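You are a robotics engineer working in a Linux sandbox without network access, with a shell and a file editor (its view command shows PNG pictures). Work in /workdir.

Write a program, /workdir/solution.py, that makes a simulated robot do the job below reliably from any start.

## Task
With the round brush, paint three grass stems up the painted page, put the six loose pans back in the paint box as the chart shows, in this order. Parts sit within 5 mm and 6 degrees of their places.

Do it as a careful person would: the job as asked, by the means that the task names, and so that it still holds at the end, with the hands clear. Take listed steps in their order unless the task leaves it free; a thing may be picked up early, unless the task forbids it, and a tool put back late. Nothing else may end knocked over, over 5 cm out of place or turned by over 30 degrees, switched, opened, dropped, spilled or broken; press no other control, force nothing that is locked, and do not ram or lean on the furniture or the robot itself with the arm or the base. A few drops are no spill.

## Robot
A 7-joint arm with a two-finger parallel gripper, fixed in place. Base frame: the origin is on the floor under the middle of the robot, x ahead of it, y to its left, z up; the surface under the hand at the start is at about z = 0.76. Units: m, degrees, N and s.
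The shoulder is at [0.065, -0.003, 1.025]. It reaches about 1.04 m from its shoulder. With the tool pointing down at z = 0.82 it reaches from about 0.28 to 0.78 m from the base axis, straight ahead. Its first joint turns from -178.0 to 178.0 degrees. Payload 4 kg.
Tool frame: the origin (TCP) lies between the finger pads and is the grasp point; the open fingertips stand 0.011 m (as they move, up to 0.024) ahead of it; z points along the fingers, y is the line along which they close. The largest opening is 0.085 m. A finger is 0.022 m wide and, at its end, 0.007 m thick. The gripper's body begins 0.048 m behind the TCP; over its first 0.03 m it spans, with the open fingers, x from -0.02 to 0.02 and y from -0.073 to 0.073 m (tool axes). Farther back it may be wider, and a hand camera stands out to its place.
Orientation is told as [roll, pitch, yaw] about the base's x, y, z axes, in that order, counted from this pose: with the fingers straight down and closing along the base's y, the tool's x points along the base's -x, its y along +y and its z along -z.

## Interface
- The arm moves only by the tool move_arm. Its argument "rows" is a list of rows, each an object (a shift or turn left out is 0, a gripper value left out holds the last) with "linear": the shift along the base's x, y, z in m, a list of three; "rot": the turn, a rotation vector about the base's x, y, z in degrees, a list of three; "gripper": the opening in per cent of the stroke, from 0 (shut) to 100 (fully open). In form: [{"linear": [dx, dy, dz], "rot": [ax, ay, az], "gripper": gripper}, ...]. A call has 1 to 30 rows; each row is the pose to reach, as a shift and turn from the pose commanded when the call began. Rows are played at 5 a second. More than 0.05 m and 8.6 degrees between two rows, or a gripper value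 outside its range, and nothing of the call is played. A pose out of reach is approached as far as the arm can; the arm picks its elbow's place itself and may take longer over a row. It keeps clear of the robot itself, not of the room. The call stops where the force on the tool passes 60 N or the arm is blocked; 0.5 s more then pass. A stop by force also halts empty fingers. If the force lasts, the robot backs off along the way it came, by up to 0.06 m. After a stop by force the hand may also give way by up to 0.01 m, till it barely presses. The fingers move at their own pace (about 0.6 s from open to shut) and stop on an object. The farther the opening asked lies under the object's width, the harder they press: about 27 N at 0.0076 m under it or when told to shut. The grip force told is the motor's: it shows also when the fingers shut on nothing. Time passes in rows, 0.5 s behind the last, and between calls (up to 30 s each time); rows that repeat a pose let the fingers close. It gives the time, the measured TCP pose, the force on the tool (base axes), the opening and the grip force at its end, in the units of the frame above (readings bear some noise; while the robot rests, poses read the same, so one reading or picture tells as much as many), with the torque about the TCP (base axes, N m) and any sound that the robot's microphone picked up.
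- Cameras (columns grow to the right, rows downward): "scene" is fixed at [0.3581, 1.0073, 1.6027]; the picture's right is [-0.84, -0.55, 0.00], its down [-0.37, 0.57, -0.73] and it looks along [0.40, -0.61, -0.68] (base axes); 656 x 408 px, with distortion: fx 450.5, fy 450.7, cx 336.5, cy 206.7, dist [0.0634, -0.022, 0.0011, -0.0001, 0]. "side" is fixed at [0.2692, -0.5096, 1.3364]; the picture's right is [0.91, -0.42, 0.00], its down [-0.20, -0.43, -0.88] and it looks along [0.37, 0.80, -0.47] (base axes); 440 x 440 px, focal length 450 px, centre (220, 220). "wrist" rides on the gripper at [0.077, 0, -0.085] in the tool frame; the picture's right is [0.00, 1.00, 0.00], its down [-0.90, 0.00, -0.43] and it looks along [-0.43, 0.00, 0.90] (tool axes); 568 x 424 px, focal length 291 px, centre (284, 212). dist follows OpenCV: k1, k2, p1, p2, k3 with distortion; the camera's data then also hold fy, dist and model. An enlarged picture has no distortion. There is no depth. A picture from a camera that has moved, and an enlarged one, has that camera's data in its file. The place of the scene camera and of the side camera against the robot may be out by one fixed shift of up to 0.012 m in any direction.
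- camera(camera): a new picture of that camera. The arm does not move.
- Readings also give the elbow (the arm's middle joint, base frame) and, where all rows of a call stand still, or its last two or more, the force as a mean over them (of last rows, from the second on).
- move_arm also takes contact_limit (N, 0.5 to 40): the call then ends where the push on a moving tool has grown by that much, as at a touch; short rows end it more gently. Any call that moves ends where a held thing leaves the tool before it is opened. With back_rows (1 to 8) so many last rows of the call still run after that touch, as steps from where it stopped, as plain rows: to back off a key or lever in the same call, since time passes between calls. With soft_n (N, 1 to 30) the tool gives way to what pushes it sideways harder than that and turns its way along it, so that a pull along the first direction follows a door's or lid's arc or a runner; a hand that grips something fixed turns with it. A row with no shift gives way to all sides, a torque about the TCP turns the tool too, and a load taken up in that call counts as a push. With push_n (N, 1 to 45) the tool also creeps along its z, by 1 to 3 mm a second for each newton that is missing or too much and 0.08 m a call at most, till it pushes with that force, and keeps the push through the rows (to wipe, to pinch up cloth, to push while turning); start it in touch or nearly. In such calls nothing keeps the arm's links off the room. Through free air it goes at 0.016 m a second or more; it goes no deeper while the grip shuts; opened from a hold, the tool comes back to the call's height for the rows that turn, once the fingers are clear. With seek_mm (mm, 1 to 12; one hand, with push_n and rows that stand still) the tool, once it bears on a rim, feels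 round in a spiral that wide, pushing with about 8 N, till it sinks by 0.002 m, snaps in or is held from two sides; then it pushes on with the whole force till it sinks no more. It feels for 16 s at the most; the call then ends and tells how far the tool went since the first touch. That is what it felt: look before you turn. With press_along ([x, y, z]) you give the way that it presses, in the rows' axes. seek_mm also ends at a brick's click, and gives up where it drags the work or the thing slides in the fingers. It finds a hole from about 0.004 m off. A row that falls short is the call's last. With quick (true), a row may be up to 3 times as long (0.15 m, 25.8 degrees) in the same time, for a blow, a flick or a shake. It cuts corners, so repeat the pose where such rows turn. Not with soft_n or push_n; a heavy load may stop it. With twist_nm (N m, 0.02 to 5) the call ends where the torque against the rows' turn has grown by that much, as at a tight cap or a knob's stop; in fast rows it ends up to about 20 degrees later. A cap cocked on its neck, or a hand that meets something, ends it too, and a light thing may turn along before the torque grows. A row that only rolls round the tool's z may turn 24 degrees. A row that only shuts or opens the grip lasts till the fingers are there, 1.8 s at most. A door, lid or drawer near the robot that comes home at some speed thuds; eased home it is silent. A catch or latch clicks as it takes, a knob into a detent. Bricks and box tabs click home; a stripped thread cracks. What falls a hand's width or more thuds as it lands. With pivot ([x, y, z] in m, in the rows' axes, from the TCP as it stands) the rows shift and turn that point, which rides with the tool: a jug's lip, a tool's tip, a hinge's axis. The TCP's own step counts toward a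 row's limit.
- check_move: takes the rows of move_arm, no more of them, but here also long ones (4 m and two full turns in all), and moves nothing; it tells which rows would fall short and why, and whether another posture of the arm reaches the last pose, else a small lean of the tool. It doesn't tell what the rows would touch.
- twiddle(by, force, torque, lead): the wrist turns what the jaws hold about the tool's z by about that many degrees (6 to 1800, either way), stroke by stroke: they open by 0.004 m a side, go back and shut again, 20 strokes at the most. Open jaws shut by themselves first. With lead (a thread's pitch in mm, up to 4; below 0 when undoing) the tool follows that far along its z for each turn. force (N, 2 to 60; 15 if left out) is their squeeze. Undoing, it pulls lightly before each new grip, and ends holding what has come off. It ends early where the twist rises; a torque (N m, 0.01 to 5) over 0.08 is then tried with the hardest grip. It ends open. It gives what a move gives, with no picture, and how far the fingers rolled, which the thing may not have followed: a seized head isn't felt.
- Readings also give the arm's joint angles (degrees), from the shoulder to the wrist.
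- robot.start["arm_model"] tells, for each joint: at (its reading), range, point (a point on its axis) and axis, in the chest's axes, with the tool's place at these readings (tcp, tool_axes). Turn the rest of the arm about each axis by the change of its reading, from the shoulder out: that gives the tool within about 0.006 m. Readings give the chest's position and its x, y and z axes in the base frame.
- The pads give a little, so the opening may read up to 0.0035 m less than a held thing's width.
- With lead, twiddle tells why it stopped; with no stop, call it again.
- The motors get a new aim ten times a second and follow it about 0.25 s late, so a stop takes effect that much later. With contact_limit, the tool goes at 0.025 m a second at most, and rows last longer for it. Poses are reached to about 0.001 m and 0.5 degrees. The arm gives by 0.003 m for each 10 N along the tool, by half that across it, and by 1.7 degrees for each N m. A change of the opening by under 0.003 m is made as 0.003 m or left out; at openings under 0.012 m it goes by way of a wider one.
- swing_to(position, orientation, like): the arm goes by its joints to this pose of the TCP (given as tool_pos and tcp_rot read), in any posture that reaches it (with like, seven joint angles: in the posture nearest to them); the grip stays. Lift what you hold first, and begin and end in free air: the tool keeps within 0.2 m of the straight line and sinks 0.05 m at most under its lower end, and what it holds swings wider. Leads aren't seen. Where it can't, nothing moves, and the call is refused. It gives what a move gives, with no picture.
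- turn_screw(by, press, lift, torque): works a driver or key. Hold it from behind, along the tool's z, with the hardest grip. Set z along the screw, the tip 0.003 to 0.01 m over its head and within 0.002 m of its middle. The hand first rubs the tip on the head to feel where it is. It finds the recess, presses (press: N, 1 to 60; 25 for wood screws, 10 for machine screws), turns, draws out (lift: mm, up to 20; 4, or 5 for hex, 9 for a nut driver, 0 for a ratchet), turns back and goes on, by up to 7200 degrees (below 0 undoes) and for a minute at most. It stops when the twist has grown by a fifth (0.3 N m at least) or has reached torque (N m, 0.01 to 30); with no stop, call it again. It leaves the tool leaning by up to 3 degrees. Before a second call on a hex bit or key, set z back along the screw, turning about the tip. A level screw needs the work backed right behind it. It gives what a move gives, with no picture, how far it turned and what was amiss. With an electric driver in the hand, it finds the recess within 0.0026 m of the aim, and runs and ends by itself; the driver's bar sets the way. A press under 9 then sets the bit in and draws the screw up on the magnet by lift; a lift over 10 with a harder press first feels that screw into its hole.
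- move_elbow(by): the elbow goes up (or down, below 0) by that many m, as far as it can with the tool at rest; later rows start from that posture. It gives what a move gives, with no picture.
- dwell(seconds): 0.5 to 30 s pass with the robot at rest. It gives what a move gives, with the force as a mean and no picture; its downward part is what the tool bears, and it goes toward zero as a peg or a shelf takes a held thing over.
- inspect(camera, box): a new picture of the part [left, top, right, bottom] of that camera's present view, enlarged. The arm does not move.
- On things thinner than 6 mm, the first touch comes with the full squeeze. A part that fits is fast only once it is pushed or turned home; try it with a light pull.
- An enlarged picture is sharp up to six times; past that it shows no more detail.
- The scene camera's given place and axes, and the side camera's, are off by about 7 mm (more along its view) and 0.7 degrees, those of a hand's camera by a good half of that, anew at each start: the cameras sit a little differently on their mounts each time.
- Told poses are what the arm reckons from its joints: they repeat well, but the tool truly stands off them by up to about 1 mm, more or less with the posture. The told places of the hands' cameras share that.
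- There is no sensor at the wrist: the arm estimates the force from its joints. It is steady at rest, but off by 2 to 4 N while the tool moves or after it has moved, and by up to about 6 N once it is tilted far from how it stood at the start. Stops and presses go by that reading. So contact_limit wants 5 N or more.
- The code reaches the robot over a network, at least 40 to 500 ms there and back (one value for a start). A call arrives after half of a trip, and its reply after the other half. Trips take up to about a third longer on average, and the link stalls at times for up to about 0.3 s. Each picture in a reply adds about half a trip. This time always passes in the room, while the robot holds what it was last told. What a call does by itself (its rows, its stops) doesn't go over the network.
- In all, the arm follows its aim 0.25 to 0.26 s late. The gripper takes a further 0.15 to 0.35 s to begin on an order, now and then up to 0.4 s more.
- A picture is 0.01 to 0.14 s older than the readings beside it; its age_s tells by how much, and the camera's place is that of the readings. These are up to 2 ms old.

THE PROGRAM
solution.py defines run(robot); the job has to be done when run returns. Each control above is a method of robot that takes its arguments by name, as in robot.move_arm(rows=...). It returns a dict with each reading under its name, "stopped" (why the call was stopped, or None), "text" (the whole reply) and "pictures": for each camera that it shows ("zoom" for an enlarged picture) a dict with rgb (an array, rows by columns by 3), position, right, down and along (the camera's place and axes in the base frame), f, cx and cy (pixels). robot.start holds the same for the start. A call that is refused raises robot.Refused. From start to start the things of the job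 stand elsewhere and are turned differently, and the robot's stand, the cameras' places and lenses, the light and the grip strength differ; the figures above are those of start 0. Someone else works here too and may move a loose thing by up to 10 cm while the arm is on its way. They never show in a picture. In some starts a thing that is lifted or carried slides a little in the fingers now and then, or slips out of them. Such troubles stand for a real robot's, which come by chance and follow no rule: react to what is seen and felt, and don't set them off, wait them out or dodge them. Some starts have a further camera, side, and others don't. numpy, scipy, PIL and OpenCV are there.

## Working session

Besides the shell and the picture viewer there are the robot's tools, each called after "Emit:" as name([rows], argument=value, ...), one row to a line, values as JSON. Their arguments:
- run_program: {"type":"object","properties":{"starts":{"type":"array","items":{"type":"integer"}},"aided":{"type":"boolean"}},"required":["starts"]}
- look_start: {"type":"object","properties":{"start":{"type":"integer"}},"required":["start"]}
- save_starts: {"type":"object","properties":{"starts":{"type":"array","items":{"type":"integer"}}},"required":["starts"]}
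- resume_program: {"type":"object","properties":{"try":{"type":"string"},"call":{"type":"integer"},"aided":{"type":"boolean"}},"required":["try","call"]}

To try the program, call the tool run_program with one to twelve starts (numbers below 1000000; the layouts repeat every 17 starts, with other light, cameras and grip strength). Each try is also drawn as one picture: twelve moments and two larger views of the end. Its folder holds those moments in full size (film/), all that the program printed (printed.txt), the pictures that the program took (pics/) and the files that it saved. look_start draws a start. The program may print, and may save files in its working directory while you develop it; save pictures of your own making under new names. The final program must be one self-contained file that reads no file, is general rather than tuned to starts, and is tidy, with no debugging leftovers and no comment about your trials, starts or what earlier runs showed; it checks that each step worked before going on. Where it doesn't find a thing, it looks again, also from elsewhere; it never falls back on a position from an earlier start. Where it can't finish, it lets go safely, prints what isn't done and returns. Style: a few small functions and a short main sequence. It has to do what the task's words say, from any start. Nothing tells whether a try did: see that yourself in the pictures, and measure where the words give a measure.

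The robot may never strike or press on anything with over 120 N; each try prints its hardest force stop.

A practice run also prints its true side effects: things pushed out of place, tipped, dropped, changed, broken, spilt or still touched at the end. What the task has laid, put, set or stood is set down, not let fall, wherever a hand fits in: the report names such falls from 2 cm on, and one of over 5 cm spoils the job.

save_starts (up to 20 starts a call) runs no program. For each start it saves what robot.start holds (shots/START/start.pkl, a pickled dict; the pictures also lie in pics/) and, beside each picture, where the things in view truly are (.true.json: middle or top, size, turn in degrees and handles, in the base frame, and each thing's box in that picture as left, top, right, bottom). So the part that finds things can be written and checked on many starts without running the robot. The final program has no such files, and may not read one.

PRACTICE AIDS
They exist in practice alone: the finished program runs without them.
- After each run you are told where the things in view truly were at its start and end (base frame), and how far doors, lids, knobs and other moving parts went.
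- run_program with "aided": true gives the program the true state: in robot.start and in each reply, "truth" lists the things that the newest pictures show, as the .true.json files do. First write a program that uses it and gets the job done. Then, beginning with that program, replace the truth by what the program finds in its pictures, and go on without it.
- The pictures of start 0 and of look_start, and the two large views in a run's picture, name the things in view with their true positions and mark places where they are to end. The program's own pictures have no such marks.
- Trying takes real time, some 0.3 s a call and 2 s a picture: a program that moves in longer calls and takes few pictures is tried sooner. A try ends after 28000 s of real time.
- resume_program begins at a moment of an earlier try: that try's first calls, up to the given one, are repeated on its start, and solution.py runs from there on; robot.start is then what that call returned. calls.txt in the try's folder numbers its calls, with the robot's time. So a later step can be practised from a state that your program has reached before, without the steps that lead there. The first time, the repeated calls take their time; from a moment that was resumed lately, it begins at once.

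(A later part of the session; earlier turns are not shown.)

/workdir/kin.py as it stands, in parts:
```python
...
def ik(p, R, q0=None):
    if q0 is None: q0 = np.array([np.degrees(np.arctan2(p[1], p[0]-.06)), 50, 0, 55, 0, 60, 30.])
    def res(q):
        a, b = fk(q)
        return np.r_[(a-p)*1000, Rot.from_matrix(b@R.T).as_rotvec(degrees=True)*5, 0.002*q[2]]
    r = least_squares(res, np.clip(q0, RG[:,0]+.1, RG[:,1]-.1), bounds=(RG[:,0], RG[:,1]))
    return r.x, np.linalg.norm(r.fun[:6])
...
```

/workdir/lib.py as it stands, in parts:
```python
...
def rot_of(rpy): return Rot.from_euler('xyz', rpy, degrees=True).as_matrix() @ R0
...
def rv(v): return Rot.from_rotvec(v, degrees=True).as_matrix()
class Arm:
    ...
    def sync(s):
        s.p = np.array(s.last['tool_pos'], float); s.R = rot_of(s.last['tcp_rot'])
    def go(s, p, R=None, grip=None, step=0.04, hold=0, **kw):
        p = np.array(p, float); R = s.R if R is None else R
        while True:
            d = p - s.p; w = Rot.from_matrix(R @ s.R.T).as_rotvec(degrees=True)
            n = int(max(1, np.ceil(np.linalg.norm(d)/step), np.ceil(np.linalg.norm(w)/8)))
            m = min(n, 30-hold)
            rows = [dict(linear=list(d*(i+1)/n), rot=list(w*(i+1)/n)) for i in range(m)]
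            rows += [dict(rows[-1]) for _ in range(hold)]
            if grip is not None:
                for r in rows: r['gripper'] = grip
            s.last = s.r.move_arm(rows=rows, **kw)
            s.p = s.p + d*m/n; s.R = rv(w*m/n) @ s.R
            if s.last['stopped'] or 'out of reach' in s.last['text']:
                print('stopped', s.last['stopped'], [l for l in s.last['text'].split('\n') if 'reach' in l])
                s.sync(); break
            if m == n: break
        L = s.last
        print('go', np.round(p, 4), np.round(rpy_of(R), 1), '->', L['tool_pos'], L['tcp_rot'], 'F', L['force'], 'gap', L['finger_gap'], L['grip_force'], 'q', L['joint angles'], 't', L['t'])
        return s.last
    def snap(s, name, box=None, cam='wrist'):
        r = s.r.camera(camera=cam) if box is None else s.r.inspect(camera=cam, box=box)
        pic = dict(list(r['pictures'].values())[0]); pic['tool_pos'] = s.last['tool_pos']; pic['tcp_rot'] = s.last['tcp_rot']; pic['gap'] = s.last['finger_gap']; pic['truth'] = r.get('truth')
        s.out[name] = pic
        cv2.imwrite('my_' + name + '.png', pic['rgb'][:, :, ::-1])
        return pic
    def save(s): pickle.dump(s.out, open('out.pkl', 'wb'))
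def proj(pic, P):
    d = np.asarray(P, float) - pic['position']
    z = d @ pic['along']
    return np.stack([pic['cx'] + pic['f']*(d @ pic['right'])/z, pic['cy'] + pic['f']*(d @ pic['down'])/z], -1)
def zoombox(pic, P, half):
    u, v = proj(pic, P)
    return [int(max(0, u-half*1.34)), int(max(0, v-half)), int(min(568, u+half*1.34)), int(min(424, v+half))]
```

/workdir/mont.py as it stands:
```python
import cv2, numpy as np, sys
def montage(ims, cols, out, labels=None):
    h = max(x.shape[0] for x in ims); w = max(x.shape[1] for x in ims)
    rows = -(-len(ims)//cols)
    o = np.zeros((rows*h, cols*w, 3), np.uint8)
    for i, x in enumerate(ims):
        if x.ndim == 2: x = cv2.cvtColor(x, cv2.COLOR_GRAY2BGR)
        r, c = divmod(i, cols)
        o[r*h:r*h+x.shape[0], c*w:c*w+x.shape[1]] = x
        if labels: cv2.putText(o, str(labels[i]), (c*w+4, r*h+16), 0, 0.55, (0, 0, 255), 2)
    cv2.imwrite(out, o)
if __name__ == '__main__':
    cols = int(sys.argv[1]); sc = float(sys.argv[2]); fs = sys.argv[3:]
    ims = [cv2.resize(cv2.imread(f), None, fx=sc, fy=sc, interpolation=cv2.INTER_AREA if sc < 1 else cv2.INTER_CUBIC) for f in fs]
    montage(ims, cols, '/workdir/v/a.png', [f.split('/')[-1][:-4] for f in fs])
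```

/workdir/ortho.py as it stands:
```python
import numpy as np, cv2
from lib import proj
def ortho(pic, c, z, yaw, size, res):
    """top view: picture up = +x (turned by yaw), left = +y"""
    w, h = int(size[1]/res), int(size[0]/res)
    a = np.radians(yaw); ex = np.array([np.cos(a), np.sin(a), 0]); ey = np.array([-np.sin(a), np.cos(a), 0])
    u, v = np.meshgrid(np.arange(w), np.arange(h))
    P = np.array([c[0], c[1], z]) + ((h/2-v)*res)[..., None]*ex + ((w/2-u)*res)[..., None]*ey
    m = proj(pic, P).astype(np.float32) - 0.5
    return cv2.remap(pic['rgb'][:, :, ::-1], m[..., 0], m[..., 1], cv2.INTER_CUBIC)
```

Emit:
resume_program(try="004_start0", call=11, aided=true)

```text
start 0: the program ran to its end; ended at 63 s after 31 calls; force stops 0; side effects: none; picture: runs/005_start0/film.png
truly, at the start (base frame, m): round brush middle [0.621, 0.456, 0.775], turned 92.0 degrees; painted page middle [0.759, 0.466, 0.769], turned to -0.0 degrees (shut 0.0, open 180.0); orange paint pan middle [0.573, 0.05, 0.765], turned 12.0 degrees; scarlet paint pan middle [0.548, 0.296, 0.765], turned -12.0 degrees; olive green paint pan middle [0.566, 0.225, 0.765], turned -17.0 degrees; lemon yellow paint pan middle [0.545, -0.017, 0.765], turned 3.0 degrees; sky blue paint pan middle [0.547, 0.358, 0.765], turned -24.0 degrees; mint green paint pan middle [0.581, 0.135, 0.765], turned -4.0 degrees
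truly, at the end (base frame, m): round brush middle [0.891, -0.029, 1.002], turned 138.0 degrees; painted page middle [0.759, 0.466, 0.769], turned to -0.0 degrees (shut 0.0, open 180.0); orange paint pan middle [0.573, 0.05, 0.765], turned 12.0 degrees; scarlet paint pan middle [0.548, 0.296, 0.765], turned -12.0 degrees; olive green paint pan middle [0.566, 0.225, 0.765], turned -17.0 degrees; lemon yellow paint pan middle [0.545, -0.017, 0.765], turned 3.0 degrees; sky blue paint pan middle [0.547, 0.358, 0.765], turned -24.0 degrees; mint green paint pan middle [0.581, 0.135, 0.765], turned -4.0 degrees; wide water jar middle [0.955, 0.015, 0.802], turned -90.0 degrees; slim water jar middle [0.985, -0.095, 0.81], turned -90.0 degrees; used paper towel middle [0.864, -0.086, 0.762], its own corners [[0.806, -0.042, 0.761], [0.811, -0.142, 0.76], [0.921, -0.138, 0.76], [0.916, -0.029, 0.761]], 100% lying open; mop brush middle [0.738, -0.002, 0.765], turned 1.0 degrees; cobalt blue paint pan middle [0.829, 0.102, 0.768], turned -95.0 degrees; water mister trigger middle [1.075, -0.185, 0.94], turned to -0.0 degrees (shut 0.0, open 20.0); flat wash brush middle [0.73, 0.025, 0.766], turned -2.0 degrees; violet paint pan middle [0.802, 0.105, 0.768], turned -95.0 degrees
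truly, parts that move: painted page turns from 0 (shut) to 180 (open) degrees: -0 at the start, -0 to -0 on the way, -0 at the end; sketchbook cover turns from 0 (shut) to 180 (open) degrees: 180 at the start, 180 to 180 on the way, 180 at the end; water mister trigger turns from 0 (shut) to 20 (open) degrees: -0 at the start, -0 to -0 on the way, -0 at the end
name': 'painted page', 'centre': [0.759, 0.466, 0.769], 'handles': [[0.653, 0.359, 0.769]], 'moves': 'turns', 'axis': [-1.0, -0.04, 0.0], 'pivot': [0.754, 0.576, 0.766], 'now': -0.0, 'shut_open': [0.0, 180.0]}
{'name': 'orange paint pan', 'centre': [0.573, 0.05, 0.765], 'size': [0.044, 0.027, 0.01], 'yaw': 12.0, 'tilt': 0, 'foot_top_z': [0.76, 0.77]}
{'name': 'scarlet paint pan', 'centre': [0.548, 0.296, 0.765], 'size': [0.044, 0.027, 0.01], 'yaw': -12.0, 'tilt': 0, 'foot_top_z': [0.76, 0.77]}
{'name': 'olive green paint pan', 'centre': [0.566, 0.225, 0.765], 'size': [0.044, 0.027, 0.01], 'yaw': -17.0, 'tilt': 0, 'foot_top_z': [0.76, 0.77]}
{'name': 'lemon yellow paint pan', 'centre': [0.545, -0.017, 0.765], 'size': [0.044, 0.027, 0.01], 'yaw': 3.0, 'tilt': 0, 'foot_top_z': [0.76, 0.77]}
{'name': 'sky blue paint pan', 'centre': [0.547, 0.358, 0.765], 'size': [0.044, 0.027, 0.01], 'yaw': -24.0, 'tilt': 0, 'foot_top_z': [0.76, 0.77]}
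{'name': 'mint green paint pan', 'centre': [0.581, 0.135, 0.765], 'size': [0.044, 0.027, 0.01], 'yaw': -4.0, 'tilt': 0, 'foot_top_z': [0.76, 0.77]}
{'name': 'wide water jar', 'centre': [0.955, 0.015, 0.802], 'size': [0.086, 0.086, 0.085], 'yaw': -90.0, 'tilt': 0, 'foot_top_z': [0.76, 0.845]}
{'name': 'slim water jar', 'centre': [0.985, -0.095, 0.81], 'size': [0.066, 0.066, 0.1], 'yaw': -90.0, 'tilt': 0, 'foot_top_z': [0.76, 0.86]}
{'name': 'used paper towel', 'centre': [0.864, -0.086, 0.762], 'corners': [[0.921, -0.138, 0.76], [0.916, -0.029, 0.761], [0.806, -0.042, 0.761], [0.811, -0.142, 0.76]], 'top_z': 0.774, 'own_corners': [[0.806, -0.042, 0.761], [0.811, -0.142, 0.76], [0.921, -0.138, 0.76], [0.916, -0.029, 0.761]], 'lies_open': 1.0}
{'name': 'mop brush', 'centre': [0.738, -0.002, 0.765], 'size': [0.195, 0.012, 0.012], 'yaw': 1.0, 'tilt': 0, 'foot_top_z': [0.759, 0.772]}
{'name': 'cobalt blue paint pan', 'centre': [0.829, 0.102, 0.768], 'size': [0.044, 0.027, 0.01], 'yaw': -95.0, 'tilt': 0, 'foot_top_z': [0.763, 0.774]}
{'name': 'water mister trigger', 'centre': [1.075, -0.185, 0.94], 'handles': [[1.073, -0.178, 0.935]], 'moves': 'turns', 'axis': [-0.98, -0.17, 0.0], 'pivot': [1.075, -0.189, 0.963], 'now': -0.0, 'shut_open': [0.0, 20.0]}
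{'name': 'flat wash brush', 'centre': [0.73, 0.025, 0.766], 'size': [0.2, 0.017, 0.011], 'yaw': -2.0, 'tilt': 0, 'foot_top_z': [0.759, 0.772]}
{'name': 'violet paint pan', 'centre': [0.802, 0.105, 0.768], 'size': [0.044, 0.027, 0.01], 'yaw': -95.0, 'tilt': 0, 'foot_top_z': [0.763, 0.774]}
```

```bash
cd /workdir; ls runs
```

```text
002_start0
003_start0
004_start0
005_start0
```

```bash
cd /workdir; P=runs/005_start0; grep -A1 '^go' $P/printed.txt | grep -v '^--' | paste - - | sed -e 's/.*F /F /' -e 's/q \[.*\] t/t/' | head -30; python mont.py 3 0.8 $P/my_dab0.png $P/my_diplime.png $P/my_dab1.png $P/my_dipgrass.png $P/my_dab2.png $P/my_palette.png
```

```text
F [2.1, -5.8, -0.9] gap 0.0116 26.7 t 15.8	   tip at [0.6599 0.3808 0.8196]
F [-0.2, -4.5, 1.1] gap 0.0116 26.7 t 17.1	   tip at [0.6602 0.3801 0.7716]
F [0.3, -5.3, 5.5] gap 0.0116 27.1 t 19.6	   tip at [0.6616 0.381  0.7681]
F [0.4, -4.7, 0.0] gap 0.0116 26.6 t 21.1	   tip at [0.6601 0.3804 0.8186]
F [0.8, -4.5, -0.9] gap 0.0116 27.1 t 23.0	   tip at [0.757  0.1999 0.8203]
F [1.9, -5.7, 3.4] gap 0.0116 27.0 t 24.2	   tip at [0.757  0.1991 0.7757]
F [2.6, -4.9, 4.3] gap 0.0116 26.6 t 27.9	   tip at [0.7592 0.1998 0.7669]
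F [0.8, -3.5, -1.3] gap 0.0116 26.8 t 31.7	   tip at [0.7567 0.199  0.8194]
F [0.3, -5.2, 0.6] gap 0.0116 26.9 t 33.5	   tip at [0.6607 0.387  0.8192]
F [0.3, -5.9, 1.0] gap 0.0116 27.1 t 34.8	   tip at [0.6597 0.3884 0.7718]
F [0.2, -5.7, 3.5] gap 0.0116 27.2 t 37.8	   tip at [0.6605 0.3888 0.7665]
F [0.9, -7.0, -1.0] gap 0.0116 27.2 t 39.3	   tip at [0.6591 0.3865 0.8185]
F [0.4, -5.5, 1.1] gap 0.0116 27.7 t 41.2	   tip at [0.7839 0.196  0.8191]
F [2.0, -4.0, 1.3] gap 0.0116 26.7 t 42.5	   tip at [0.7841 0.1956 0.776 ]
F [1.1, -3.4, 5.8] gap 0.0116 26.8 t 46.1	   tip at [0.7854 0.1956 0.7652]
F [1.6, -5.9, -0.8] gap 0.0116 26.3 t 49.8	   tip at [0.7842 0.1958 0.8194]
F [-0.3, -4.7, 1.2] gap 0.0116 26.9 t 51.6	   tip at [0.6599 0.3941 0.8188]
F [0.3, -5.5, 2.6] gap 0.0116 26.8 t 52.9	   tip at [0.6597 0.3951 0.7717]
F [1.3, -6.1, 4.4] gap 0.0116 26.4 t 55.4	   tip at [0.6601 0.3956 0.7649]
F [0.2, -5.3, 0.1] gap 0.0116 26.8 t 56.9	   tip at [0.6603 0.3956 0.8192]
F [0.2, -6.9, -0.1] gap 0.0116 26.8 t 59.6	   tip at [0.8997 0.2894 0.8307]
F [0.1, -5.2, 0.7] gap 0.0116 27.1 t 62.9	   tip at [0.8695 0.001  0.9202]
```

View /workdir/v/a.png

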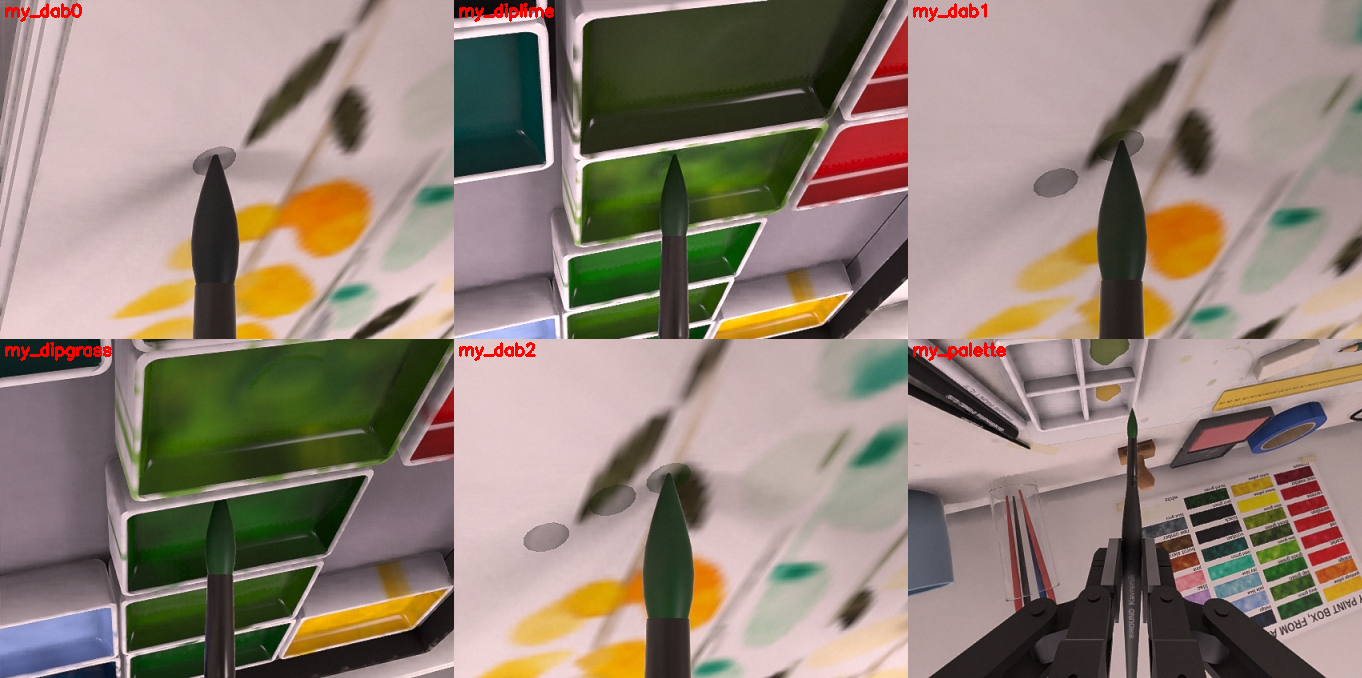

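```bash
cd /workdir; cat > t1.py <<'EOF'
from kin import *
t=25
tip=0.075*np.array([-np.cos(np.radians(t)),0,np.sin(np.radians(t))])+np.array([0,0,0.018])
for p in ([0.635,0.505,0.795],[0.51,0.37,0.795],[0.58,0.35,0.95]):
    print(ik(np.array(p),rot_of([0,-t,90]),np.array([30,60,0,50,0,60,-130.])))
for phi in (40,55,70,85):
  for (px,py) in ((0.773,0.499),(0.705,0.549),(0.648,0.376),(0.768,0.35)):
    R=rot_of([0,90-t,phi+180]); s=''
    for dx,dy in ((-0.115,-0.05),(-0.115,0.05),(0.035,-0.05),(0.035,0.05)):
        p=np.array([px+dx,py+dy,0.769])-R@tip
        q,e=ik(p,R,np.array([20,50,0,70,-80,40,100.])); s+=f' {q.round(0).astype(int)} {e:.0f}'
    print(phi,px,py,s)
EOF
python t1.py
cat > ex5.py <<'EOF'
def truth(r, name):
    return [t for t in r['truth'] if t['name'] == name][0]
def run(robot):
    a = Arm(robot); T = 25
    B = truth(robot.start, 'round brush'); PG = truth(robot.start, 'painted page')
    c = np.array(B['centre']); yaw = B['yaw']; d = np.array([np.cos(np.radians(yaw)), np.sin(np.radians(yaw)), 0])
    g = c + 0.015*d
    R = rot_of([0, -T, yaw])
    a.last = robot.swing_to(position=list(g + [-0.05, -0.08, 0.2]), orientation=[0, -T, yaw], like=[30, 50, 0, 60, -20, 60, -120]); a.sync()
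    print(a.last['text'])
    a.go(g + [0, -0.04, 0.10], R)
    w = a.snap('over')
    low = R @ np.array([0.011, 0, 0.0235])
    p = g - R @ np.array([0, 0, 0.0185]); p[2] = 0.7700 - low[2]
    a.go(p + [0, 0, 0.03], R, grip=35, hold=2)
    a.go(p, R, step=0.008)
    a.snap('at')
    a.go(p, R, grip=0, hold=4)
    tip_t = R.T @ (c + 0.091*d + [0, 0, 0.001] - p)
    print('tip_t', tip_t)
    a.go(p + [0, 0, 0.10], R, step=0.02)
    a.snap('lifted')
    a.go([0.62, 0.3, 0.95], rot_of([0, 0, 150]))
    def pose(phi): return rot_of([0, 90-T, phi+180])
    def tip(P, R, **kw):
        r = a.go(np.array(P) - R @ tip_t, R, **kw)
        at = np.array(r['tool_pos']) + rot_of(r['tcp_rot']) @ tip_t
        print('   tip at', at.round(4)); return at
    def tipsnap(n):
        w = dict(a.out['lifted']); 
        P = a.out['lifted']['tool_pos'] + rot_of(a.out['lifted']['tcp_rot']) @ tip_t
        a.snap(n, zoombox(w, P, 40))
    G = np.array([0.784, 0.196, 0.768])
    R = pose(15)
    tip(G + [0, 0, 0.08], R); a.snap('abovepan'); tipsnap('t0')
    a.snap('scene', [250, 100, 480, 300], 'scene')
    def dip(n, rub):
        R = pose(15)
        tip(G + [0, 0, 0.05], R)
        tip(G + [0, 0, 0.005], R, step=0.02)
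        at = tip(G + [0, 0, -0.008], R, step=0.001, contact_limit=5)
        if rub:
            rows = [dict(linear=[0.003*np.sin(i*np.pi/4), 0.003*(1-np.cos(i*np.pi/4)), 0]) for i in range(1, 17)]
            robot.move_arm(rows=rows)
        else: robot.dwell(seconds=3.7)
        tip(G + [0, 0, 0.02], R, step=0.02)
        tipsnap(n)
    def stroke(n, dy, press):
        P = np.array([0.65, 0.466+dy, 0.769]); R = pose(65)
        tip(P + [0, 0, 0.05], R)
        tip(P + [0, 0, 0.004], R, step=0.02)
        at = tip(P + [0, 0, -0.008], R, step=0.001, contact_limit=5)
        P[2] = at[2] - press
        tip(P, R, hold=1)
        tip(P + [0.14, 0, 0], R, step=0.005)
        tipsnap(n + 'end')
        tip(P + [0.14, 0, 0.04], R, step=0.02)
    dip('t1', False); dip('t2', False); dip('t3', True); dip('t4', True)
    tip(G + [0, 0, 0.06], R)
    stroke('s1', -0.05, 0.0)
    stroke('s2', -0.02, 0.001)
    a.snap('scene2', [230, 200, 410, 350], 'scene')
    a.snap('page')
    a.save()
EOF
cat lib.py ex5.py > solution.py
```

```text
(array([ 3.29291056e+01,  6.80737995e+01, -1.23728521e-12,  4.17471756e+01,
       -2.46035349e+01,  5.84399277e+01, -1.12070367e+02]), np.float64(2.3441421568598013e-12))
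(array([ 2.78311112e+01,  4.65269321e+01, -1.81088968e-15,  9.29606861e+01,
       -4.04290014e+01,  3.51985937e+01, -8.53750853e+01]), np.float64(1.931963884464877e-13))
(array([ 2.27072390e+01,  4.02756234e+01, -1.84862281e-11,  7.12822628e+01,
       -2.64732944e+01,  6.10082070e+01, -1.01210796e+02]), np.float64(1.3445498045143225e-11))
40 0.773 0.499  [  36   53    2  105 -172   44  175] 0 [  57   59   21   92 -175   34  157] 0 [  26   63    0   76 -151   26  159] 0 [  34   68    0   62 -161   15  164] 0
40 0.705 0.549  [  66   56   30  110 -175   46  151] 0 [  78   64   42   95 -175   32  136] 0 [  34   60    0   84 -169   29  173] 0 [  47   66   10   69 -175   19  166] 0
40 0.648 0.376  [  35   50    8  138 -167   74  175] 0 [  66   54   30  128 -175   62  153] 0 [  19   52    0  112 -155   50  173] 0 [  31   54    0  104 -168   43  175] 0
40 0.768 0.35  [  17   51    0  119 -154   56  175] 0 [  31   52    1  111 -167   49  175] 0 [  12   58    0   89 -136   38  156] 0 [  22   60    0   82 -147   31  159] 0
55 0.773 0.499  [  26   55    0  101 -141   44  163] 0 [  35   58    0   89 -148   35  162] 0 [  20   66    0   67 -110   34  131] 0 [  28   71    0   55 -106   26  120] 0
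55 0.705 0.549  [  35   53    0  107 -155   47  171] 0 [  45   57    0   94 -164   36  171] 0 [  27   62    0   79 -129   34  147] 0 [  35   67    0   65 -129   24  140] 0
55 0.648 0.376  [  22   50    9  132 -139   71  175] 0 [  33   50    3  124 -154   61  175] 0 [  10   54    0  104 -124   50  160] 0 [  22   56    0   98 -135   44  159] 0
55 0.768 0.35  [   8   52    0  110 -125   54  164] 0 [  20   53    0  106 -136   49  164] 0 [   6   62    0   78 -104   45  136] 0 [  15   64    0   73 -110   38  135] 0
70 0.773 0.499  [  19   58    0   90 -110   49  146] 0 [  28   61    0   80 -114   41  141] 0 [ 15  73   0  49 -84  49 112] 0 [ 23  79   0  35 -78  43  98] 0
70 0.705 0.549  [  27   55    0   99 -124   48  157] 0 [  37   59    0   87 -128   39  151] 0 [ 21  66   0  66 -97  44 126] 0 [ 29  72   0  52 -93  37 114] 0
70 0.648 0.376  [   7   50    0  120 -113   61  171] 0 [  21   51    0  116 -126   57  168] 0 [  5  58   0  90 -97  56 144] 0 [  16   59    0   86 -105   50  142] 0
70 0.768 0.35  [  2  56   0  97 -98  58 150] 0 [  14   57    0   94 -107   52  149] 0 [  2  69   0  59 -81  58 120] 0 [ 11  71   0  55 -84  52 117] 0
85 0.773 0.499  [ 15  64   0  73 -86  59 131] 0 [ 24  67   0  64 -88  53 124] 0 [  14   93  110    2 -175   73   84] 3 [  22   93  111    2 -175   63   81] 22
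85 0.705 0.549  [ 22  59   0  85 -96  54 141] 0 [ 31  63   0  74 -98  48 132] 0 [ 17  76   0  43 -76  60 109] 0 [ 25  84   0  22 -70  57  93] 0
85 0.648 0.376  [  4  53   0 106 -89  64 157] 0 [ 16  54   0 103 -99  59 154] 0 [  3  64   0  72 -77  67 132] 0 [ 12  66   0  68 -82  61 128] 0
85 0.768 0.35  [  0  61   0  80 -77  68 137] 0 [ 10  62   0  77 -84  62 135] 0 [  0  83   0  25 -67  78 104] 0 [  8  86   0  18 -68  72  97] 0
```

Emit:
run_program(starts=[0], aided=true)

```text
start 0: the program ran to its end; ended at 100 s after 55 calls; force stops 0; side effects: none; picture: runs/006_start0/film.png
truly, at the start (base frame, m): round brush middle [0.621, 0.456, 0.775], turned 92.0 degrees; painted page middle [0.759, 0.466, 0.769], turned to -0.0 degrees (shut 0.0, open 180.0); orange paint pan middle [0.573, 0.05, 0.765], turned 12.0 degrees; scarlet paint pan middle [0.548, 0.296, 0.765], turned -12.0 degrees; olive green paint pan middle [0.566, 0.225, 0.765], turned -17.0 degrees; lemon yellow paint pan middle [0.545, -0.017, 0.765], turned 3.0 degrees; sky blue paint pan middle [0.547, 0.358, 0.765], turned -24.0 degrees; mint green paint pan middle [0.581, 0.135, 0.765], turned -4.0 degrees
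truly, at the end (base frame, m): round brush middle [0.792, 0.447, 0.898], turned -117.0 degrees; painted page middle [0.759, 0.466, 0.769], turned to -0.0 degrees (shut 0.0, open 180.0); orange paint pan middle [0.573, 0.05, 0.765], turned 12.0 degrees; scarlet paint pan middle [0.548, 0.296, 0.765], turned -12.0 degrees; olive green paint pan middle [0.566, 0.225, 0.765], turned -17.0 degrees; lemon yellow paint pan middle [0.545, -0.017, 0.765], turned 3.0 degrees; sky blue paint pan middle [0.547, 0.358, 0.765], turned -24.0 degrees; mint green paint pan middle [0.581, 0.135, 0.765], turned -4.0 degrees; sketchbook middle [0.759, 0.47, 0.769], turned -88.0 degrees; eraser middle [0.955, 0.465, 0.766], turned -70.0 degrees; red paint pan middle [0.761, 0.247, 0.768], turned -95.0 degrees; vermilion paint pan middle [0.734, 0.249, 0.768], turned -95.0 degrees; carmine paint pan middle [0.705, 0.249, 0.768], turned -97.0 degrees; gamboge yellow paint pan middle [0.842, 0.236, 0.768], turned -95.0 degrees; rose madder paint pan middle [0.679, 0.254, 0.768], turned -96.0 degrees; crimson paint pan middle [0.652, 0.255, 0.768], turned -96.0 degrees
truly, parts that move: painted page turns from 0 (shut) to 180 (open) degrees: -0 at the start, -0 to -0 on the way, -0 at the end; sketchbook cover turns from 0 (shut) to 180 (open) degrees: 180 at the start, 180 to 180 on the way, 180 at the end
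0.4161 0.7729]
stopped stopped in row 10: the force on the tool changed by as much as was asked; the commanded pose now lies on the row's line, as far along as the tool got []
go [0.6416 0.3979 0.8448] [   0.   65. -115.] -> [0.6409, 0.3987, 0.8526] [0.0, 65.5, -115.0] F [0.4, -3.8, 1.8] gap 0.0116 26.6 q [36.1, 58.8, 30.1, 99.4, 55.1, -68.9, -38.4] t 74.6
   tip at [0.6496 0.4174 0.769 ]
go [0.6416 0.3979 0.8528] [   0.   65. -115.] -> [0.6418, 0.3966, 0.8528] [0.6, 64.5, -114.5] F [0.4, -3.9, 0.2] gap 0.0116 27.1 q [36.3, 58.3, 30.6, 99.3, 56.2, -67.9, -39.1] t 75.6
   tip at [0.6503 0.4139 0.7688]
go [0.7816 0.3979 0.8528] [   0.   65. -115.] -> [0.7817, 0.3969, 0.8526] [0.6, 64.5, -114.5] F [-1.9, -6.2, 1.9] gap 0.0116 26.8 q [27.7, 69.0, 31.9, 66.2, 65.9, -62.8, -61.1] t 82.1
   tip at [0.7902 0.4142 0.7686]
go [0.7816 0.3979 0.8928] [   0.   65. -115.] -> [0.7811, 0.3971, 0.892] [0.6, 64.4, -114.5] F [1.2, -5.2, -0.4] gap 0.0116 26.5 q [28.0, 65.2, 32.5, 66.6, 69.0, -62.7, -64.7] t 83.6
   tip at [0.7895 0.4142 0.808 ]
go [0.6416 0.4279 0.9028] [   0.   65. -115.] -> [0.6425, 0.4267, 0.9017] [0.6, 64.5, -114.5] F [0.0, -5.9, 1.2] gap 0.0116 26.6 q [39.9, 53.2, 31.7, 97.4, 59.0, -62.9, -45.9] t 85.8
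   tip at [0.651  0.444  0.8177]
go [0.6416 0.4279 0.8568] [   0.   65. -115.] -> [0.6418, 0.4276, 0.857] [0.7, 64.5, -114.4] F [2.5, -5.6, 0.7] gap 0.0116 26.7 q [39.3, 58.3, 30.4, 97.2, 54.6, -64.8, -41.3] t 87.8
   tip at [0.6503 0.4448 0.773 ]
stopped stopped in row 8: the force on the tool changed by as much as was asked; the commanded pose now lies on the row's line, as far along as the tool got []
go [0.6416 0.4279 0.8448] [   0.   65. -115.] -> [0.6416, 0.4274, 0.8524] [0.6, 64.6, -114.5] F [1.0, -5.2, 1.7] gap 0.0116 26.8 q [39.1, 58.8, 30.0, 97.2, 54.1, -65.0, -40.6] t 90.2
   tip at [0.6501 0.4448 0.7684]
go [0.6416 0.4279 0.8513] [   0.   65. -115.] -> [0.6418, 0.427, 0.8523] [-0.2, 64.9, -115.2] F [1.5, -5.5, 3.4] gap 0.0116 27.4 q [38.8, 59.0, 29.8, 97.1, 54.1, -65.3, -40.7] t 91.2
   tip at [0.6501 0.445  0.7684]
go [0.7816 0.4279 0.8513] [   0.   65. -115.] -> [0.7817, 0.4278, 0.8514] [-0.4, 64.8, -115.4] F [-1.1, -5.2, 1.6] gap 0.0116 27.0 q [29.7, 70.1, 31.6, 63.7, 64.9, -60.4, -63.2] t 97.7
   tip at [0.7898 0.4457 0.7675]
go [0.7816 0.4279 0.8913] [   0.   65. -115.] -> [0.7811, 0.4271, 0.8913] [-0.4, 64.8, -115.4] F [1.0, -4.7, -0.9] gap 0.0116 27.0 q [30.0, 66.2, 32.2, 64.3, 68.2, -60.3, -66.8] t 99.2
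   tip at [0.7892 0.445  0.8074]
```

```bash
cd /workdir; P=runs/006_start0; grep -v '^stopped' $P/printed.txt | sed -e 's/^go.*-> //' | sed -n '1,60p' | cut -c1-150; python mont.py 4 0.65 $P/my_over.png $P/my_at.png $P/my_abovepan.png $P/my_scene.png $P/my_t0.png $P/my_t1.png $P/my_t2.png $P/my_t3.png $P/my_t4.png $P/my_s2end.png $P/my_scene2.png $P/my_page.png
```

```text
t: 12.3
tool_pos: [0.5705, 0.3908, 0.9754]
tcp_rot: [0.0, -25.1, 92.1]
force: [1.0, -2.9, 0.9]
wrist_torque: [0.42, 0.21, -0.09]
finger_gap: 0.0852
grip_force: 0.1
joint angles: [21.0, 41.5, -11.5, 65.1, -16.5, 63.2, -110.7]
elbow: [0.3211, 0.0941, 1.3408]
chest position: [-0.0001, -0.0, 1.0248]
chest axes: [[1.0, 0.0, 0.0], [0.0, 1.0, 0.0], [0.0, 0.0, 1.0]]
[0.6199, 0.4309, 0.8742] [0.1, -25.1, 92.1] F [1.5, -1.9, 1.2] gap 0.0852 0.1 q [23.8, 55.8, -10.0, 55.1, -16.5, 59.0, -109.3] t 13.7
[0.6206, 0.4633, 0.8255] [0.3, -25.0, 91.6] F [1.2, -2.8, 1.7] gap 0.0292 0.1 q [26.9, 61.3, -9.2, 52.2, -16.8, 55.7, -110.7] t 15.4
[0.6208, 0.4631, 0.7952] [0.3, -25.0, 91.6] F [1.3, -3.2, 2.7] gap 0.0292 0.0 q [26.8, 63.6, -9.3, 53.2, -17.1, 52.8, -109.3] t 16.8
[0.621, 0.4632, 0.7956] [0.3, -25.0, 91.6] F [1.4, -3.1, 2.9] gap 0.0116 26.6 q [26.8, 63.5, -9.3, 53.1, -17.1, 52.8, -109.3] t 19.3
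tip_t [-6.75353221e-02  2.09977657e-17  5.35013546e-02]
[0.6205, 0.4636, 0.895] [0.3, -24.9, 91.6] F [-0.3, -4.3, -1.2] gap 0.0116 27.1 q [27.7, 57.2, -7.7, 47.5, -16.8, 64.0, -113.7] t 20.9
[0.6203, 0.2997, 0.95] [0.2, 0.2, 149.9] F [0.9, -1.7, 0.6] gap 0.0116 26.8 q [24.7, 50.7, -9.7, 45.9, 7.8, 84.0, -61.8] t 23.5
[0.7644, 0.1903, 0.9321] [0.2, 65.2, -164.9] F [0.7, -3.7, -0.4] gap 0.0116 26.9 q [43.0, 50.0, 43.5, 107.1, 24.1, -40.7, -47.1] t 26.5
   tip at [0.784  0.1954 0.8484]
[0.7647, 0.1905, 0.9018] [0.1, 65.2, -165.0] F [0.1, -5.1, 1.5] gap 0.0116 26.6 q [42.6, 54.1, 42.9, 107.3, 20.5, -43.9, -45.7] t 28.1
   tip at [0.7843 0.1956 0.8181]
[0.7649, 0.1915, 0.856] [0.1, 65.2, -165.0] F [-0.1, -4.8, 3.2] gap 0.0116 26.9 q [42.5, 60.5, 42.5, 106.9, 15.8, -48.3, -45.1] t 29.4
   tip at [0.7845 0.1966 0.7723]
[0.7647, 0.1915, 0.8524] [0.0, 65.3, -165.1] F [0.6, -4.5, 2.7] gap 0.0116 26.8 q [42.3, 61.0, 42.1, 106.9, 15.3, -48.7, -44.7] t 32.3
   tip at [0.7844 0.1967 0.7687]
[0.7644, 0.1906, 0.8705] [-0.6, 64.6, -165.7] F [0.7, -5.3, -1.0] gap 0.0116 26.7 q [42.0, 57.8, 41.8, 107.0, 18.0, -46.2, -45.2] t 37.6
   tip at [0.783  0.1959 0.7865]
[0.7644, 0.19, 0.901] [-0.7, 64.6, -165.7] F [1.9, -6.3, 0.3] gap 0.0116 27.3 q [41.7, 53.3, 41.6, 107.1, 21.1, -42.8, -45.4] t 38.7
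   tip at [0.783  0.1954 0.817 ]
[0.7648, 0.1901, 0.8556] [-0.6, 64.7, -165.6] F [2.0, -6.3, 1.3] gap 0.0116 26.7 q [41.7, 59.9, 41.5, 106.8, 16.4, -47.7, -44.7] t 39.9
   tip at [0.7836 0.1955 0.7717]
[0.7653, 0.1899, 0.8525] [-0.6, 64.7, -165.7] F [0.7, -4.7, 2.6] gap 0.0116 26.4 q [41.6, 60.3, 41.3, 106.7, 16.1, -48.0, -44.5] t 42.2
   tip at [0.7841 0.1953 0.7686]
[0.7638, 0.1908, 0.871] [0.4, 64.8, -164.2] F [1.6, -6.1, 1.6] gap 0.0116 26.7 q [41.7, 57.6, 41.5, 107.2, 18.0, -46.6, -44.1] t 47.5
   tip at [0.7828 0.1958 0.7871]
[0.7639, 0.1907, 0.9018] [0.5, 64.8, -164.2] F [-0.3, -3.8, 0.1] gap 0.0116 26.5 q [41.5, 53.2, 41.3, 107.3, 21.0, -43.4, -44.3] t 48.6
   tip at [0.7829 0.1956 0.8179]
[0.7644, 0.191, 0.8564] [0.5, 64.9, -164.2] F [0.8, -5.9, 1.2] gap 0.0116 26.4 q [41.5, 59.7, 41.2, 106.9, 16.4, -48.0, -43.7] t 49.8
   tip at [0.7836 0.1959 0.7725]
[0.765, 0.1915, 0.8521] [0.5, 65.4, -164.1] F [1.5, -6.5, 2.8] gap 0.0116 26.9 q [41.4, 60.6, 41.0, 106.9, 15.3, -49.2, -43.1] t 52.8
   tip at [0.7849 0.1967 0.7684]
[0.7634, 0.1899, 0.8715] [-0.3, 64.6, -165.4] F [1.7, -5.0, -0.6] gap 0.0116 27.4 q [41.0, 56.9, 40.2, 107.2, 17.5, -45.8, -43.1] t 57.5
   tip at [0.7821 0.1951 0.7875]
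[0.7635, 0.1905, 0.9016] [-0.2, 64.6, -165.3] F [-0.5, -4.2, 1.0] gap 0.0116 26.7 q [41.6, 53.0, 41.2, 107.3, 20.8, -42.7, -44.5] t 58.6
   tip at [0.7822 0.1956 0.8176]
[0.7637, 0.1902, 0.8566] [-0.2, 64.7, -165.3] F [2.2, -6.0, 1.6] gap 0.0116 26.7 q [41.6, 59.5, 41.1, 107.0, 16.2, -47.6, -44.0] t 59.9
   tip at [0.7825 0.1953 0.7727]
[0.7646, 0.1906, 0.8524] [-0.3, 64.8, -165.3] F [1.4, -6.1, 1.5] gap 0.0116 26.6 q [41.4, 60.1, 40.8, 106.8, 15.7, -47.9, -43.7] t 62.4
   tip at [0.7835 0.1959 0.7685]
[0.7636, 0.1903, 0.8716] [-0.3, 64.6, -165.4] F [1.5, -5.0, -0.3] gap 0.0116 26.6 q [41.1, 57.0, 40.2, 107.2, 17.4, -45.8, -43.1] t 67.2
   tip at [0.7823 0.1955 0.7876]
[0.7639, 0.1908, 0.9117] [-0.3, 64.6, -165.3] F [-0.9, -5.5, -0.3] gap 0.0116 27.1 q [42.1, 51.9, 41.9, 107.2, 22.2, -41.8, -45.7] t 68.5
   tip at [0.7826 0.196  0.8277]
[0.6407, 0.3976, 0.9027] [0.1, 65.0, -115.0] F [0.5, -6.1, -0.7] gap 0.0116 26.5 q [37.1, 52.5, 31.8, 100.0, 60.1, -66.2, -43.7] t 70.6
   tip at [0.6492 0.4156 0.8189]
[0.6406, 0.3978, 0.8566] [0.0, 65.2, -115.1] F [0.1, -4.8, 0.8] gap 0.0116 27.1 q [36.4, 58.2, 30.7, 99.7, 55.7, -68.6, -39.1] t 71.9
   tip at [0.6492 0.4161 0.7729]
[0.6409, 0.3987, 0.8526] [0.0, 65.5, -115.0] F [0.4, -3.8, 1.8] gap 0.0116 26.6 q [36.1, 58.8, 30.1, 99.4, 55.1, -68.9, -38.4] t 74.6
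   tip at [0.6496 0.4174 0.769 ]
```

View /workdir/v/a.png

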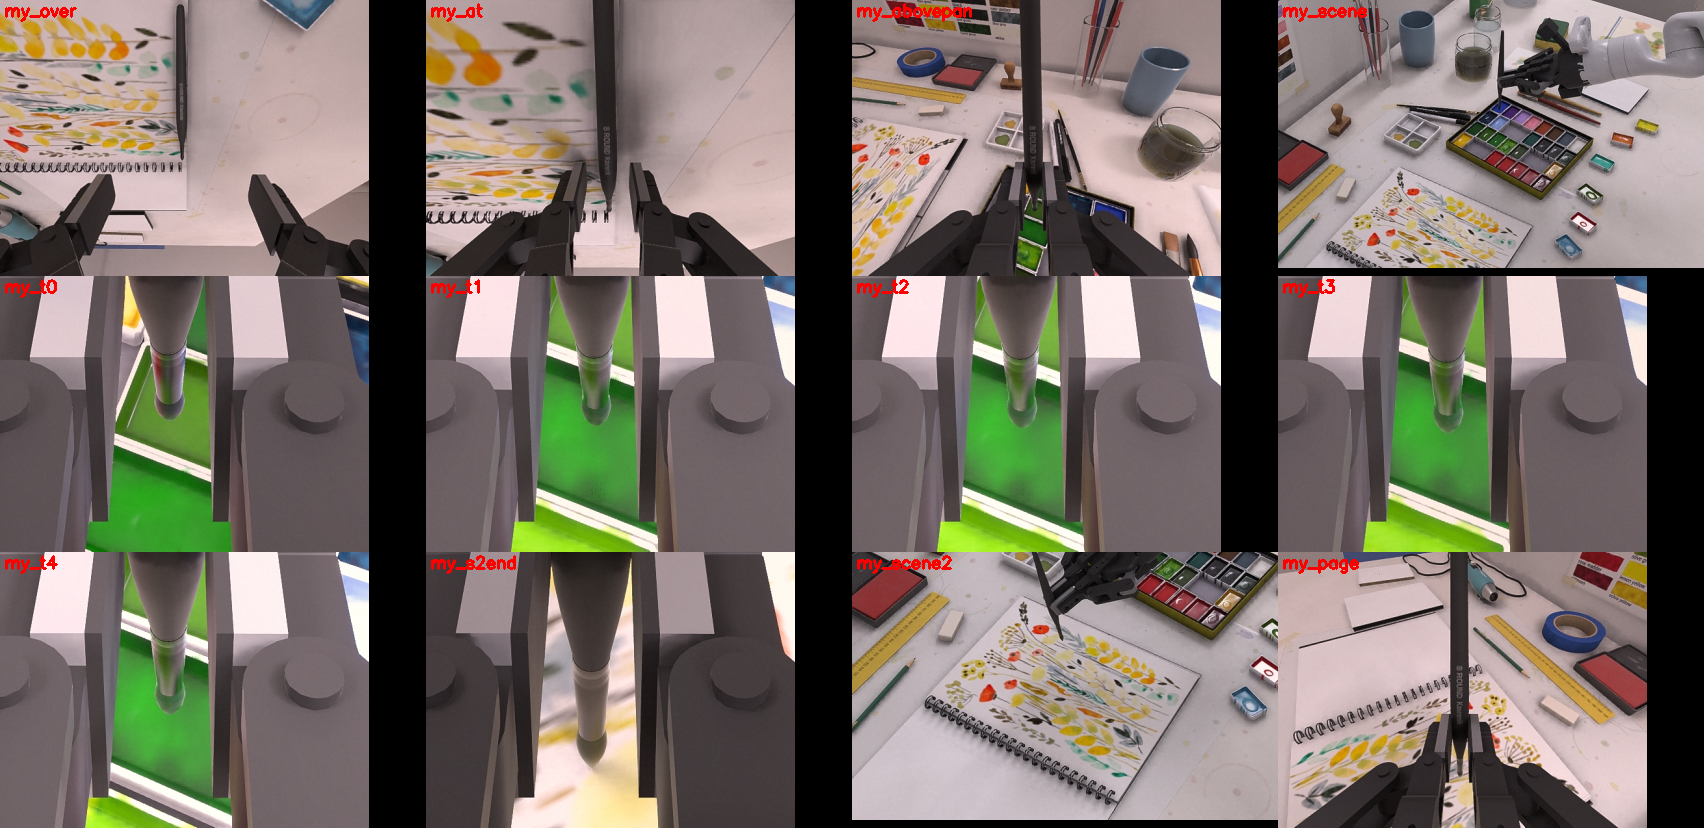

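```bash
cd /workdir; python -c "
import pickle,cv2
from ortho import *
from mont import montage
o=pickle.load(open('runs/006_start0/out.pkl','rb'))
ims=[ortho(o[k],[0.72,0.43],0.769,0,(0.2,0.1),0.0003) for k in ('over','scene2')]
ims.append(cv2.resize(o['s1end']['rgb'][:,:,::-1],None,fx=1,fy=1))
montage(ims,3,'v/a.png')
"
```

```text
(no output)
```

View /workdir/v/a.png

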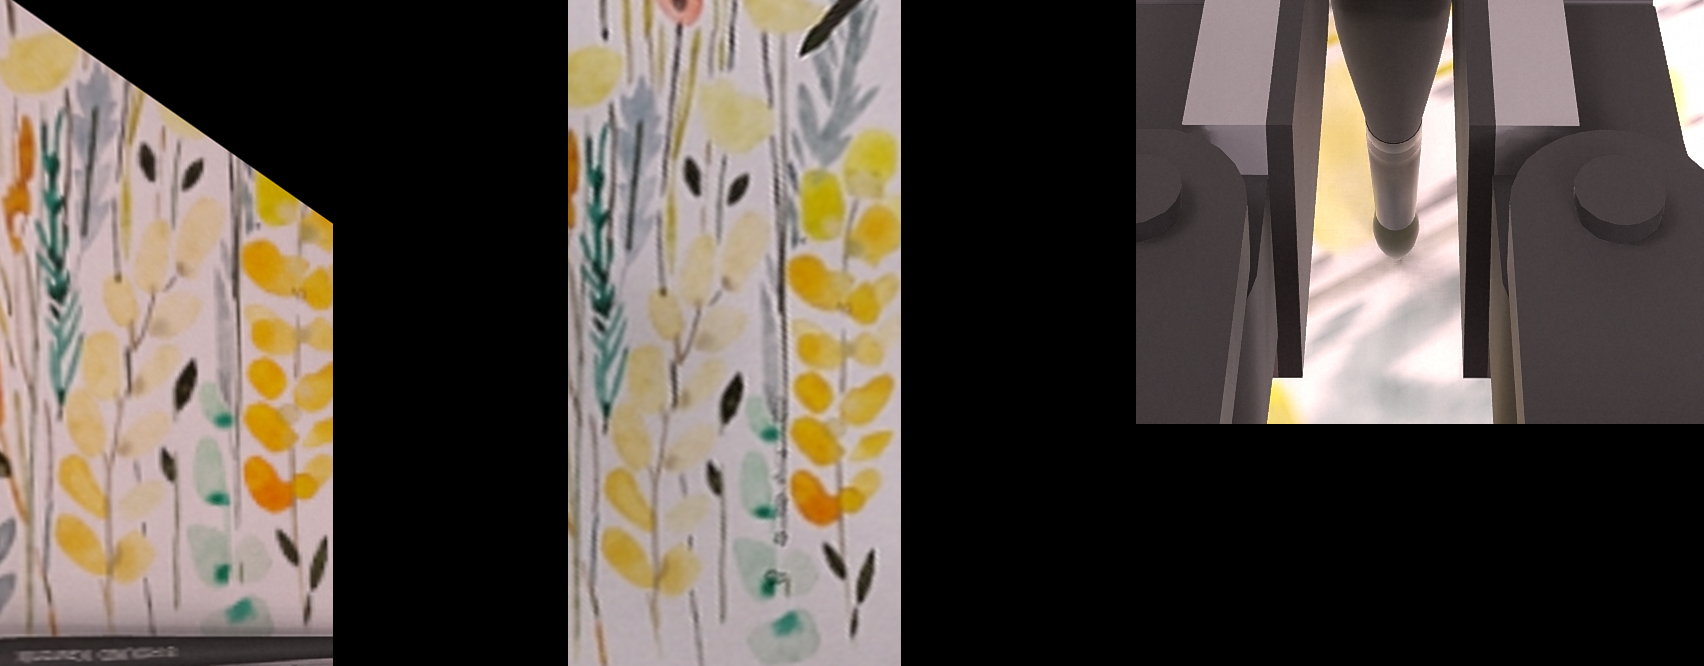

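```bash
cd /workdir; python -c "
import pickle,cv2
from lib import *
from mont import montage
o=pickle.load(open('runs/005_start0/out.pkl','rb'))
e=pickle.load(open('runs/002_start0/ex1.pkl','rb'))
ims=[]
for pic in (o['jars'],e['chartw']['pictures']['wrist']):
    im=cv2.resize(pic['rgb'][:,:,::-1],None,fx=1.5,fy=1.5,interpolation=cv2.INTER_CUBIC)
    for (x,y,r,zs) in ((0.955,0.015,0.04,(0.80,0.81,0.845)),(0.985,-0.095,0.031,(0.81,0.83,0.86))):
        for z in zs:
            t=np.linspace(0,6.28,24); P=np.c_[x+r*np.cos(t),y+r*np.sin(t),t*0+z]
            for u,v in proj(pic,P)*1.5: cv2.circle(im,(int(u),int(v)),1,(0,0,255) if z==zs[0] else (255,0,0) if z==zs[1] else (0,255,255),-1)
    ims.append(im[:330,:560])
montage(ims,2,'v/a.png')
"
```

```text
(no output)
```

View /workdir/v/a.png

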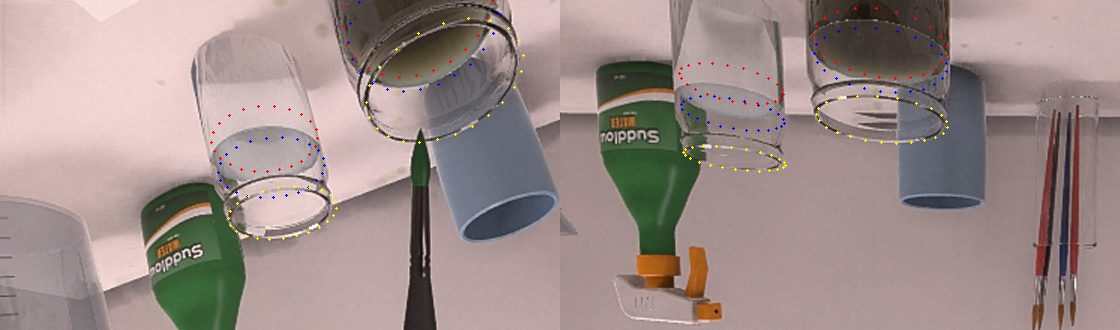

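```bash
cd /workdir; python - <<'EOF'
s=open('lib.py').read()
s=s.replace("""            s.p = s.p + d*m/n; s.R = rv(w*m/n) @ s.R
            if s.last['stopped'] or""","""            if s.last['stopped'] and 'as far along' in s.last['stopped']:
                k = (np.array(s.last['tool_pos']) - s.p) @ d / (d @ d)
                s.p = s.p + k*d; s.R = rv(w*k) @ s.R; print('touch'); break
            s.p = s.p + d*m/n; s.R = rv(w*m/n) @ s.R
            if s.last['stopped'] or""")
open('lib.py','w').write(s)
EOF
cat > ex6.py <<'EOF'
def truth(r, name):
    return [t for t in r['truth'] if t['name'] == name][0]
def run(robot):
    a = Arm(robot); T = 25
    B = truth(robot.start, 'round brush'); PG = truth(robot.start, 'painted page')
    c = np.array(B['centre']); yaw = B['yaw']; d = np.array([np.cos(np.radians(yaw)), np.sin(np.radians(yaw)), 0])
    g = c + 0.010*d
    R = rot_of([0, T, yaw-180])
    a.go(g + [0, -0.04, 0.10], R)
    low = R @ np.array([-0.011, 0, 0.0235])
    p = g - R @ np.array([0, 0, 0.0185]); p[2] = 0.7700 - low[2]
    a.go(p + [0, 0, 0.03], R, grip=35, hold=2)
    a.go(p, R, step=0.008)
    a.go(p, R, grip=0, hold=4)
    tip_t = R.T @ (c + 0.091*d + [0, 0, 0.001] - p)
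    print('tip_t', tip_t)
    a.go(p + [0, 0, 0.10], R, step=0.02)
    a.snap('lifted')
    def pose(P):
        az = np.degrees(np.arctan2(P[1], P[0]-0.06))
        return rot_of([0, -56, az]) @ rv([0, 0, 12])
    def tip(P, R, **kw):
        r = a.go(np.array(P) - R @ tip_t, R, **kw)
        at = np.array(r['tool_pos']) + rot_of(r['tcp_rot']) @ tip_t
        print('   tip at', at.round(4)); return at
    def tipsnap(n): a.snap(n, [204, 10, 364, 130])
    G = np.array([0.784, 0.196, 0.768]); J = np.array([0.955, 0.015, 0.806])
    def water(n):
        R = pose(J)
        tip([0.80, 0.15, 0.88], R); tip(J + [0, 0, 0.07], R)
        tip(J + [0, 0, -0.012], R, step=0.015); robot.dwell(seconds=1.5)
        a.snap(n + '_in')
        tip(J + [0, 0, 0.07], R, step=0.02); tip([0.80, 0.15, 0.88], R)
        tipsnap(n)
    def dip(n, rub):
        R = pose(G)
        tip(G + [0, 0, 0.05], R)
        tip(G + [0, 0, 0.004], R, step=0.02)
        at = tip(G + [0, 0, -0.008], R, step=0.001, contact_limit=5)
        if rub:
            rows = [dict(linear=[0.003*np.sin(i*np.pi/4), 0, 0]) for i in range(1, 17)]
            robot.move_arm(rows=rows)
        else: robot.dwell(seconds=3.7)
        tip(G + [0, 0, 0.05], R, step=0.02)
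        tipsnap(n)
    def stroke(n, dy, press=0.001):
        P = np.array([0.65, 0.466+dy, 0.769]); R = pose([0.72, 0.466])
        tip(P + [0, 0, 0.05], R)
        tip(P + [0, 0, 0.004], R, step=0.02)
        at = tip(P + [0, 0, -0.008], R, step=0.001, contact_limit=5)
        P[2] = at[2] - press
        tip(P, R)
        tip(P + [0.14, 0, -0.001], R, step=0.005)
        tipsnap(n + 'end')
        tip(P + [0.14, 0, 0.04], R, step=0.02)
        tip(P + [-0.03, 0, 0.05], R)
        a.snap(n)
    water('w1'); stroke('s1', -0.075)
    water('w2'); dip('d2', False); stroke('s2', -0.045)
    dip('d3', True); stroke('s3', -0.015)
    water('w4'); dip('d4', True); stroke('s4', 0.015); stroke('s5', 0.045)
    a.go([0.66, 0.466, 0.92], rot_of([0, -20, 0]))
    a.snap('scene2', [230, 200, 410, 350], 'scene')
    a.save()
EOF
cat lib.py ex6.py > solution.py
```

```text
(no output)
```

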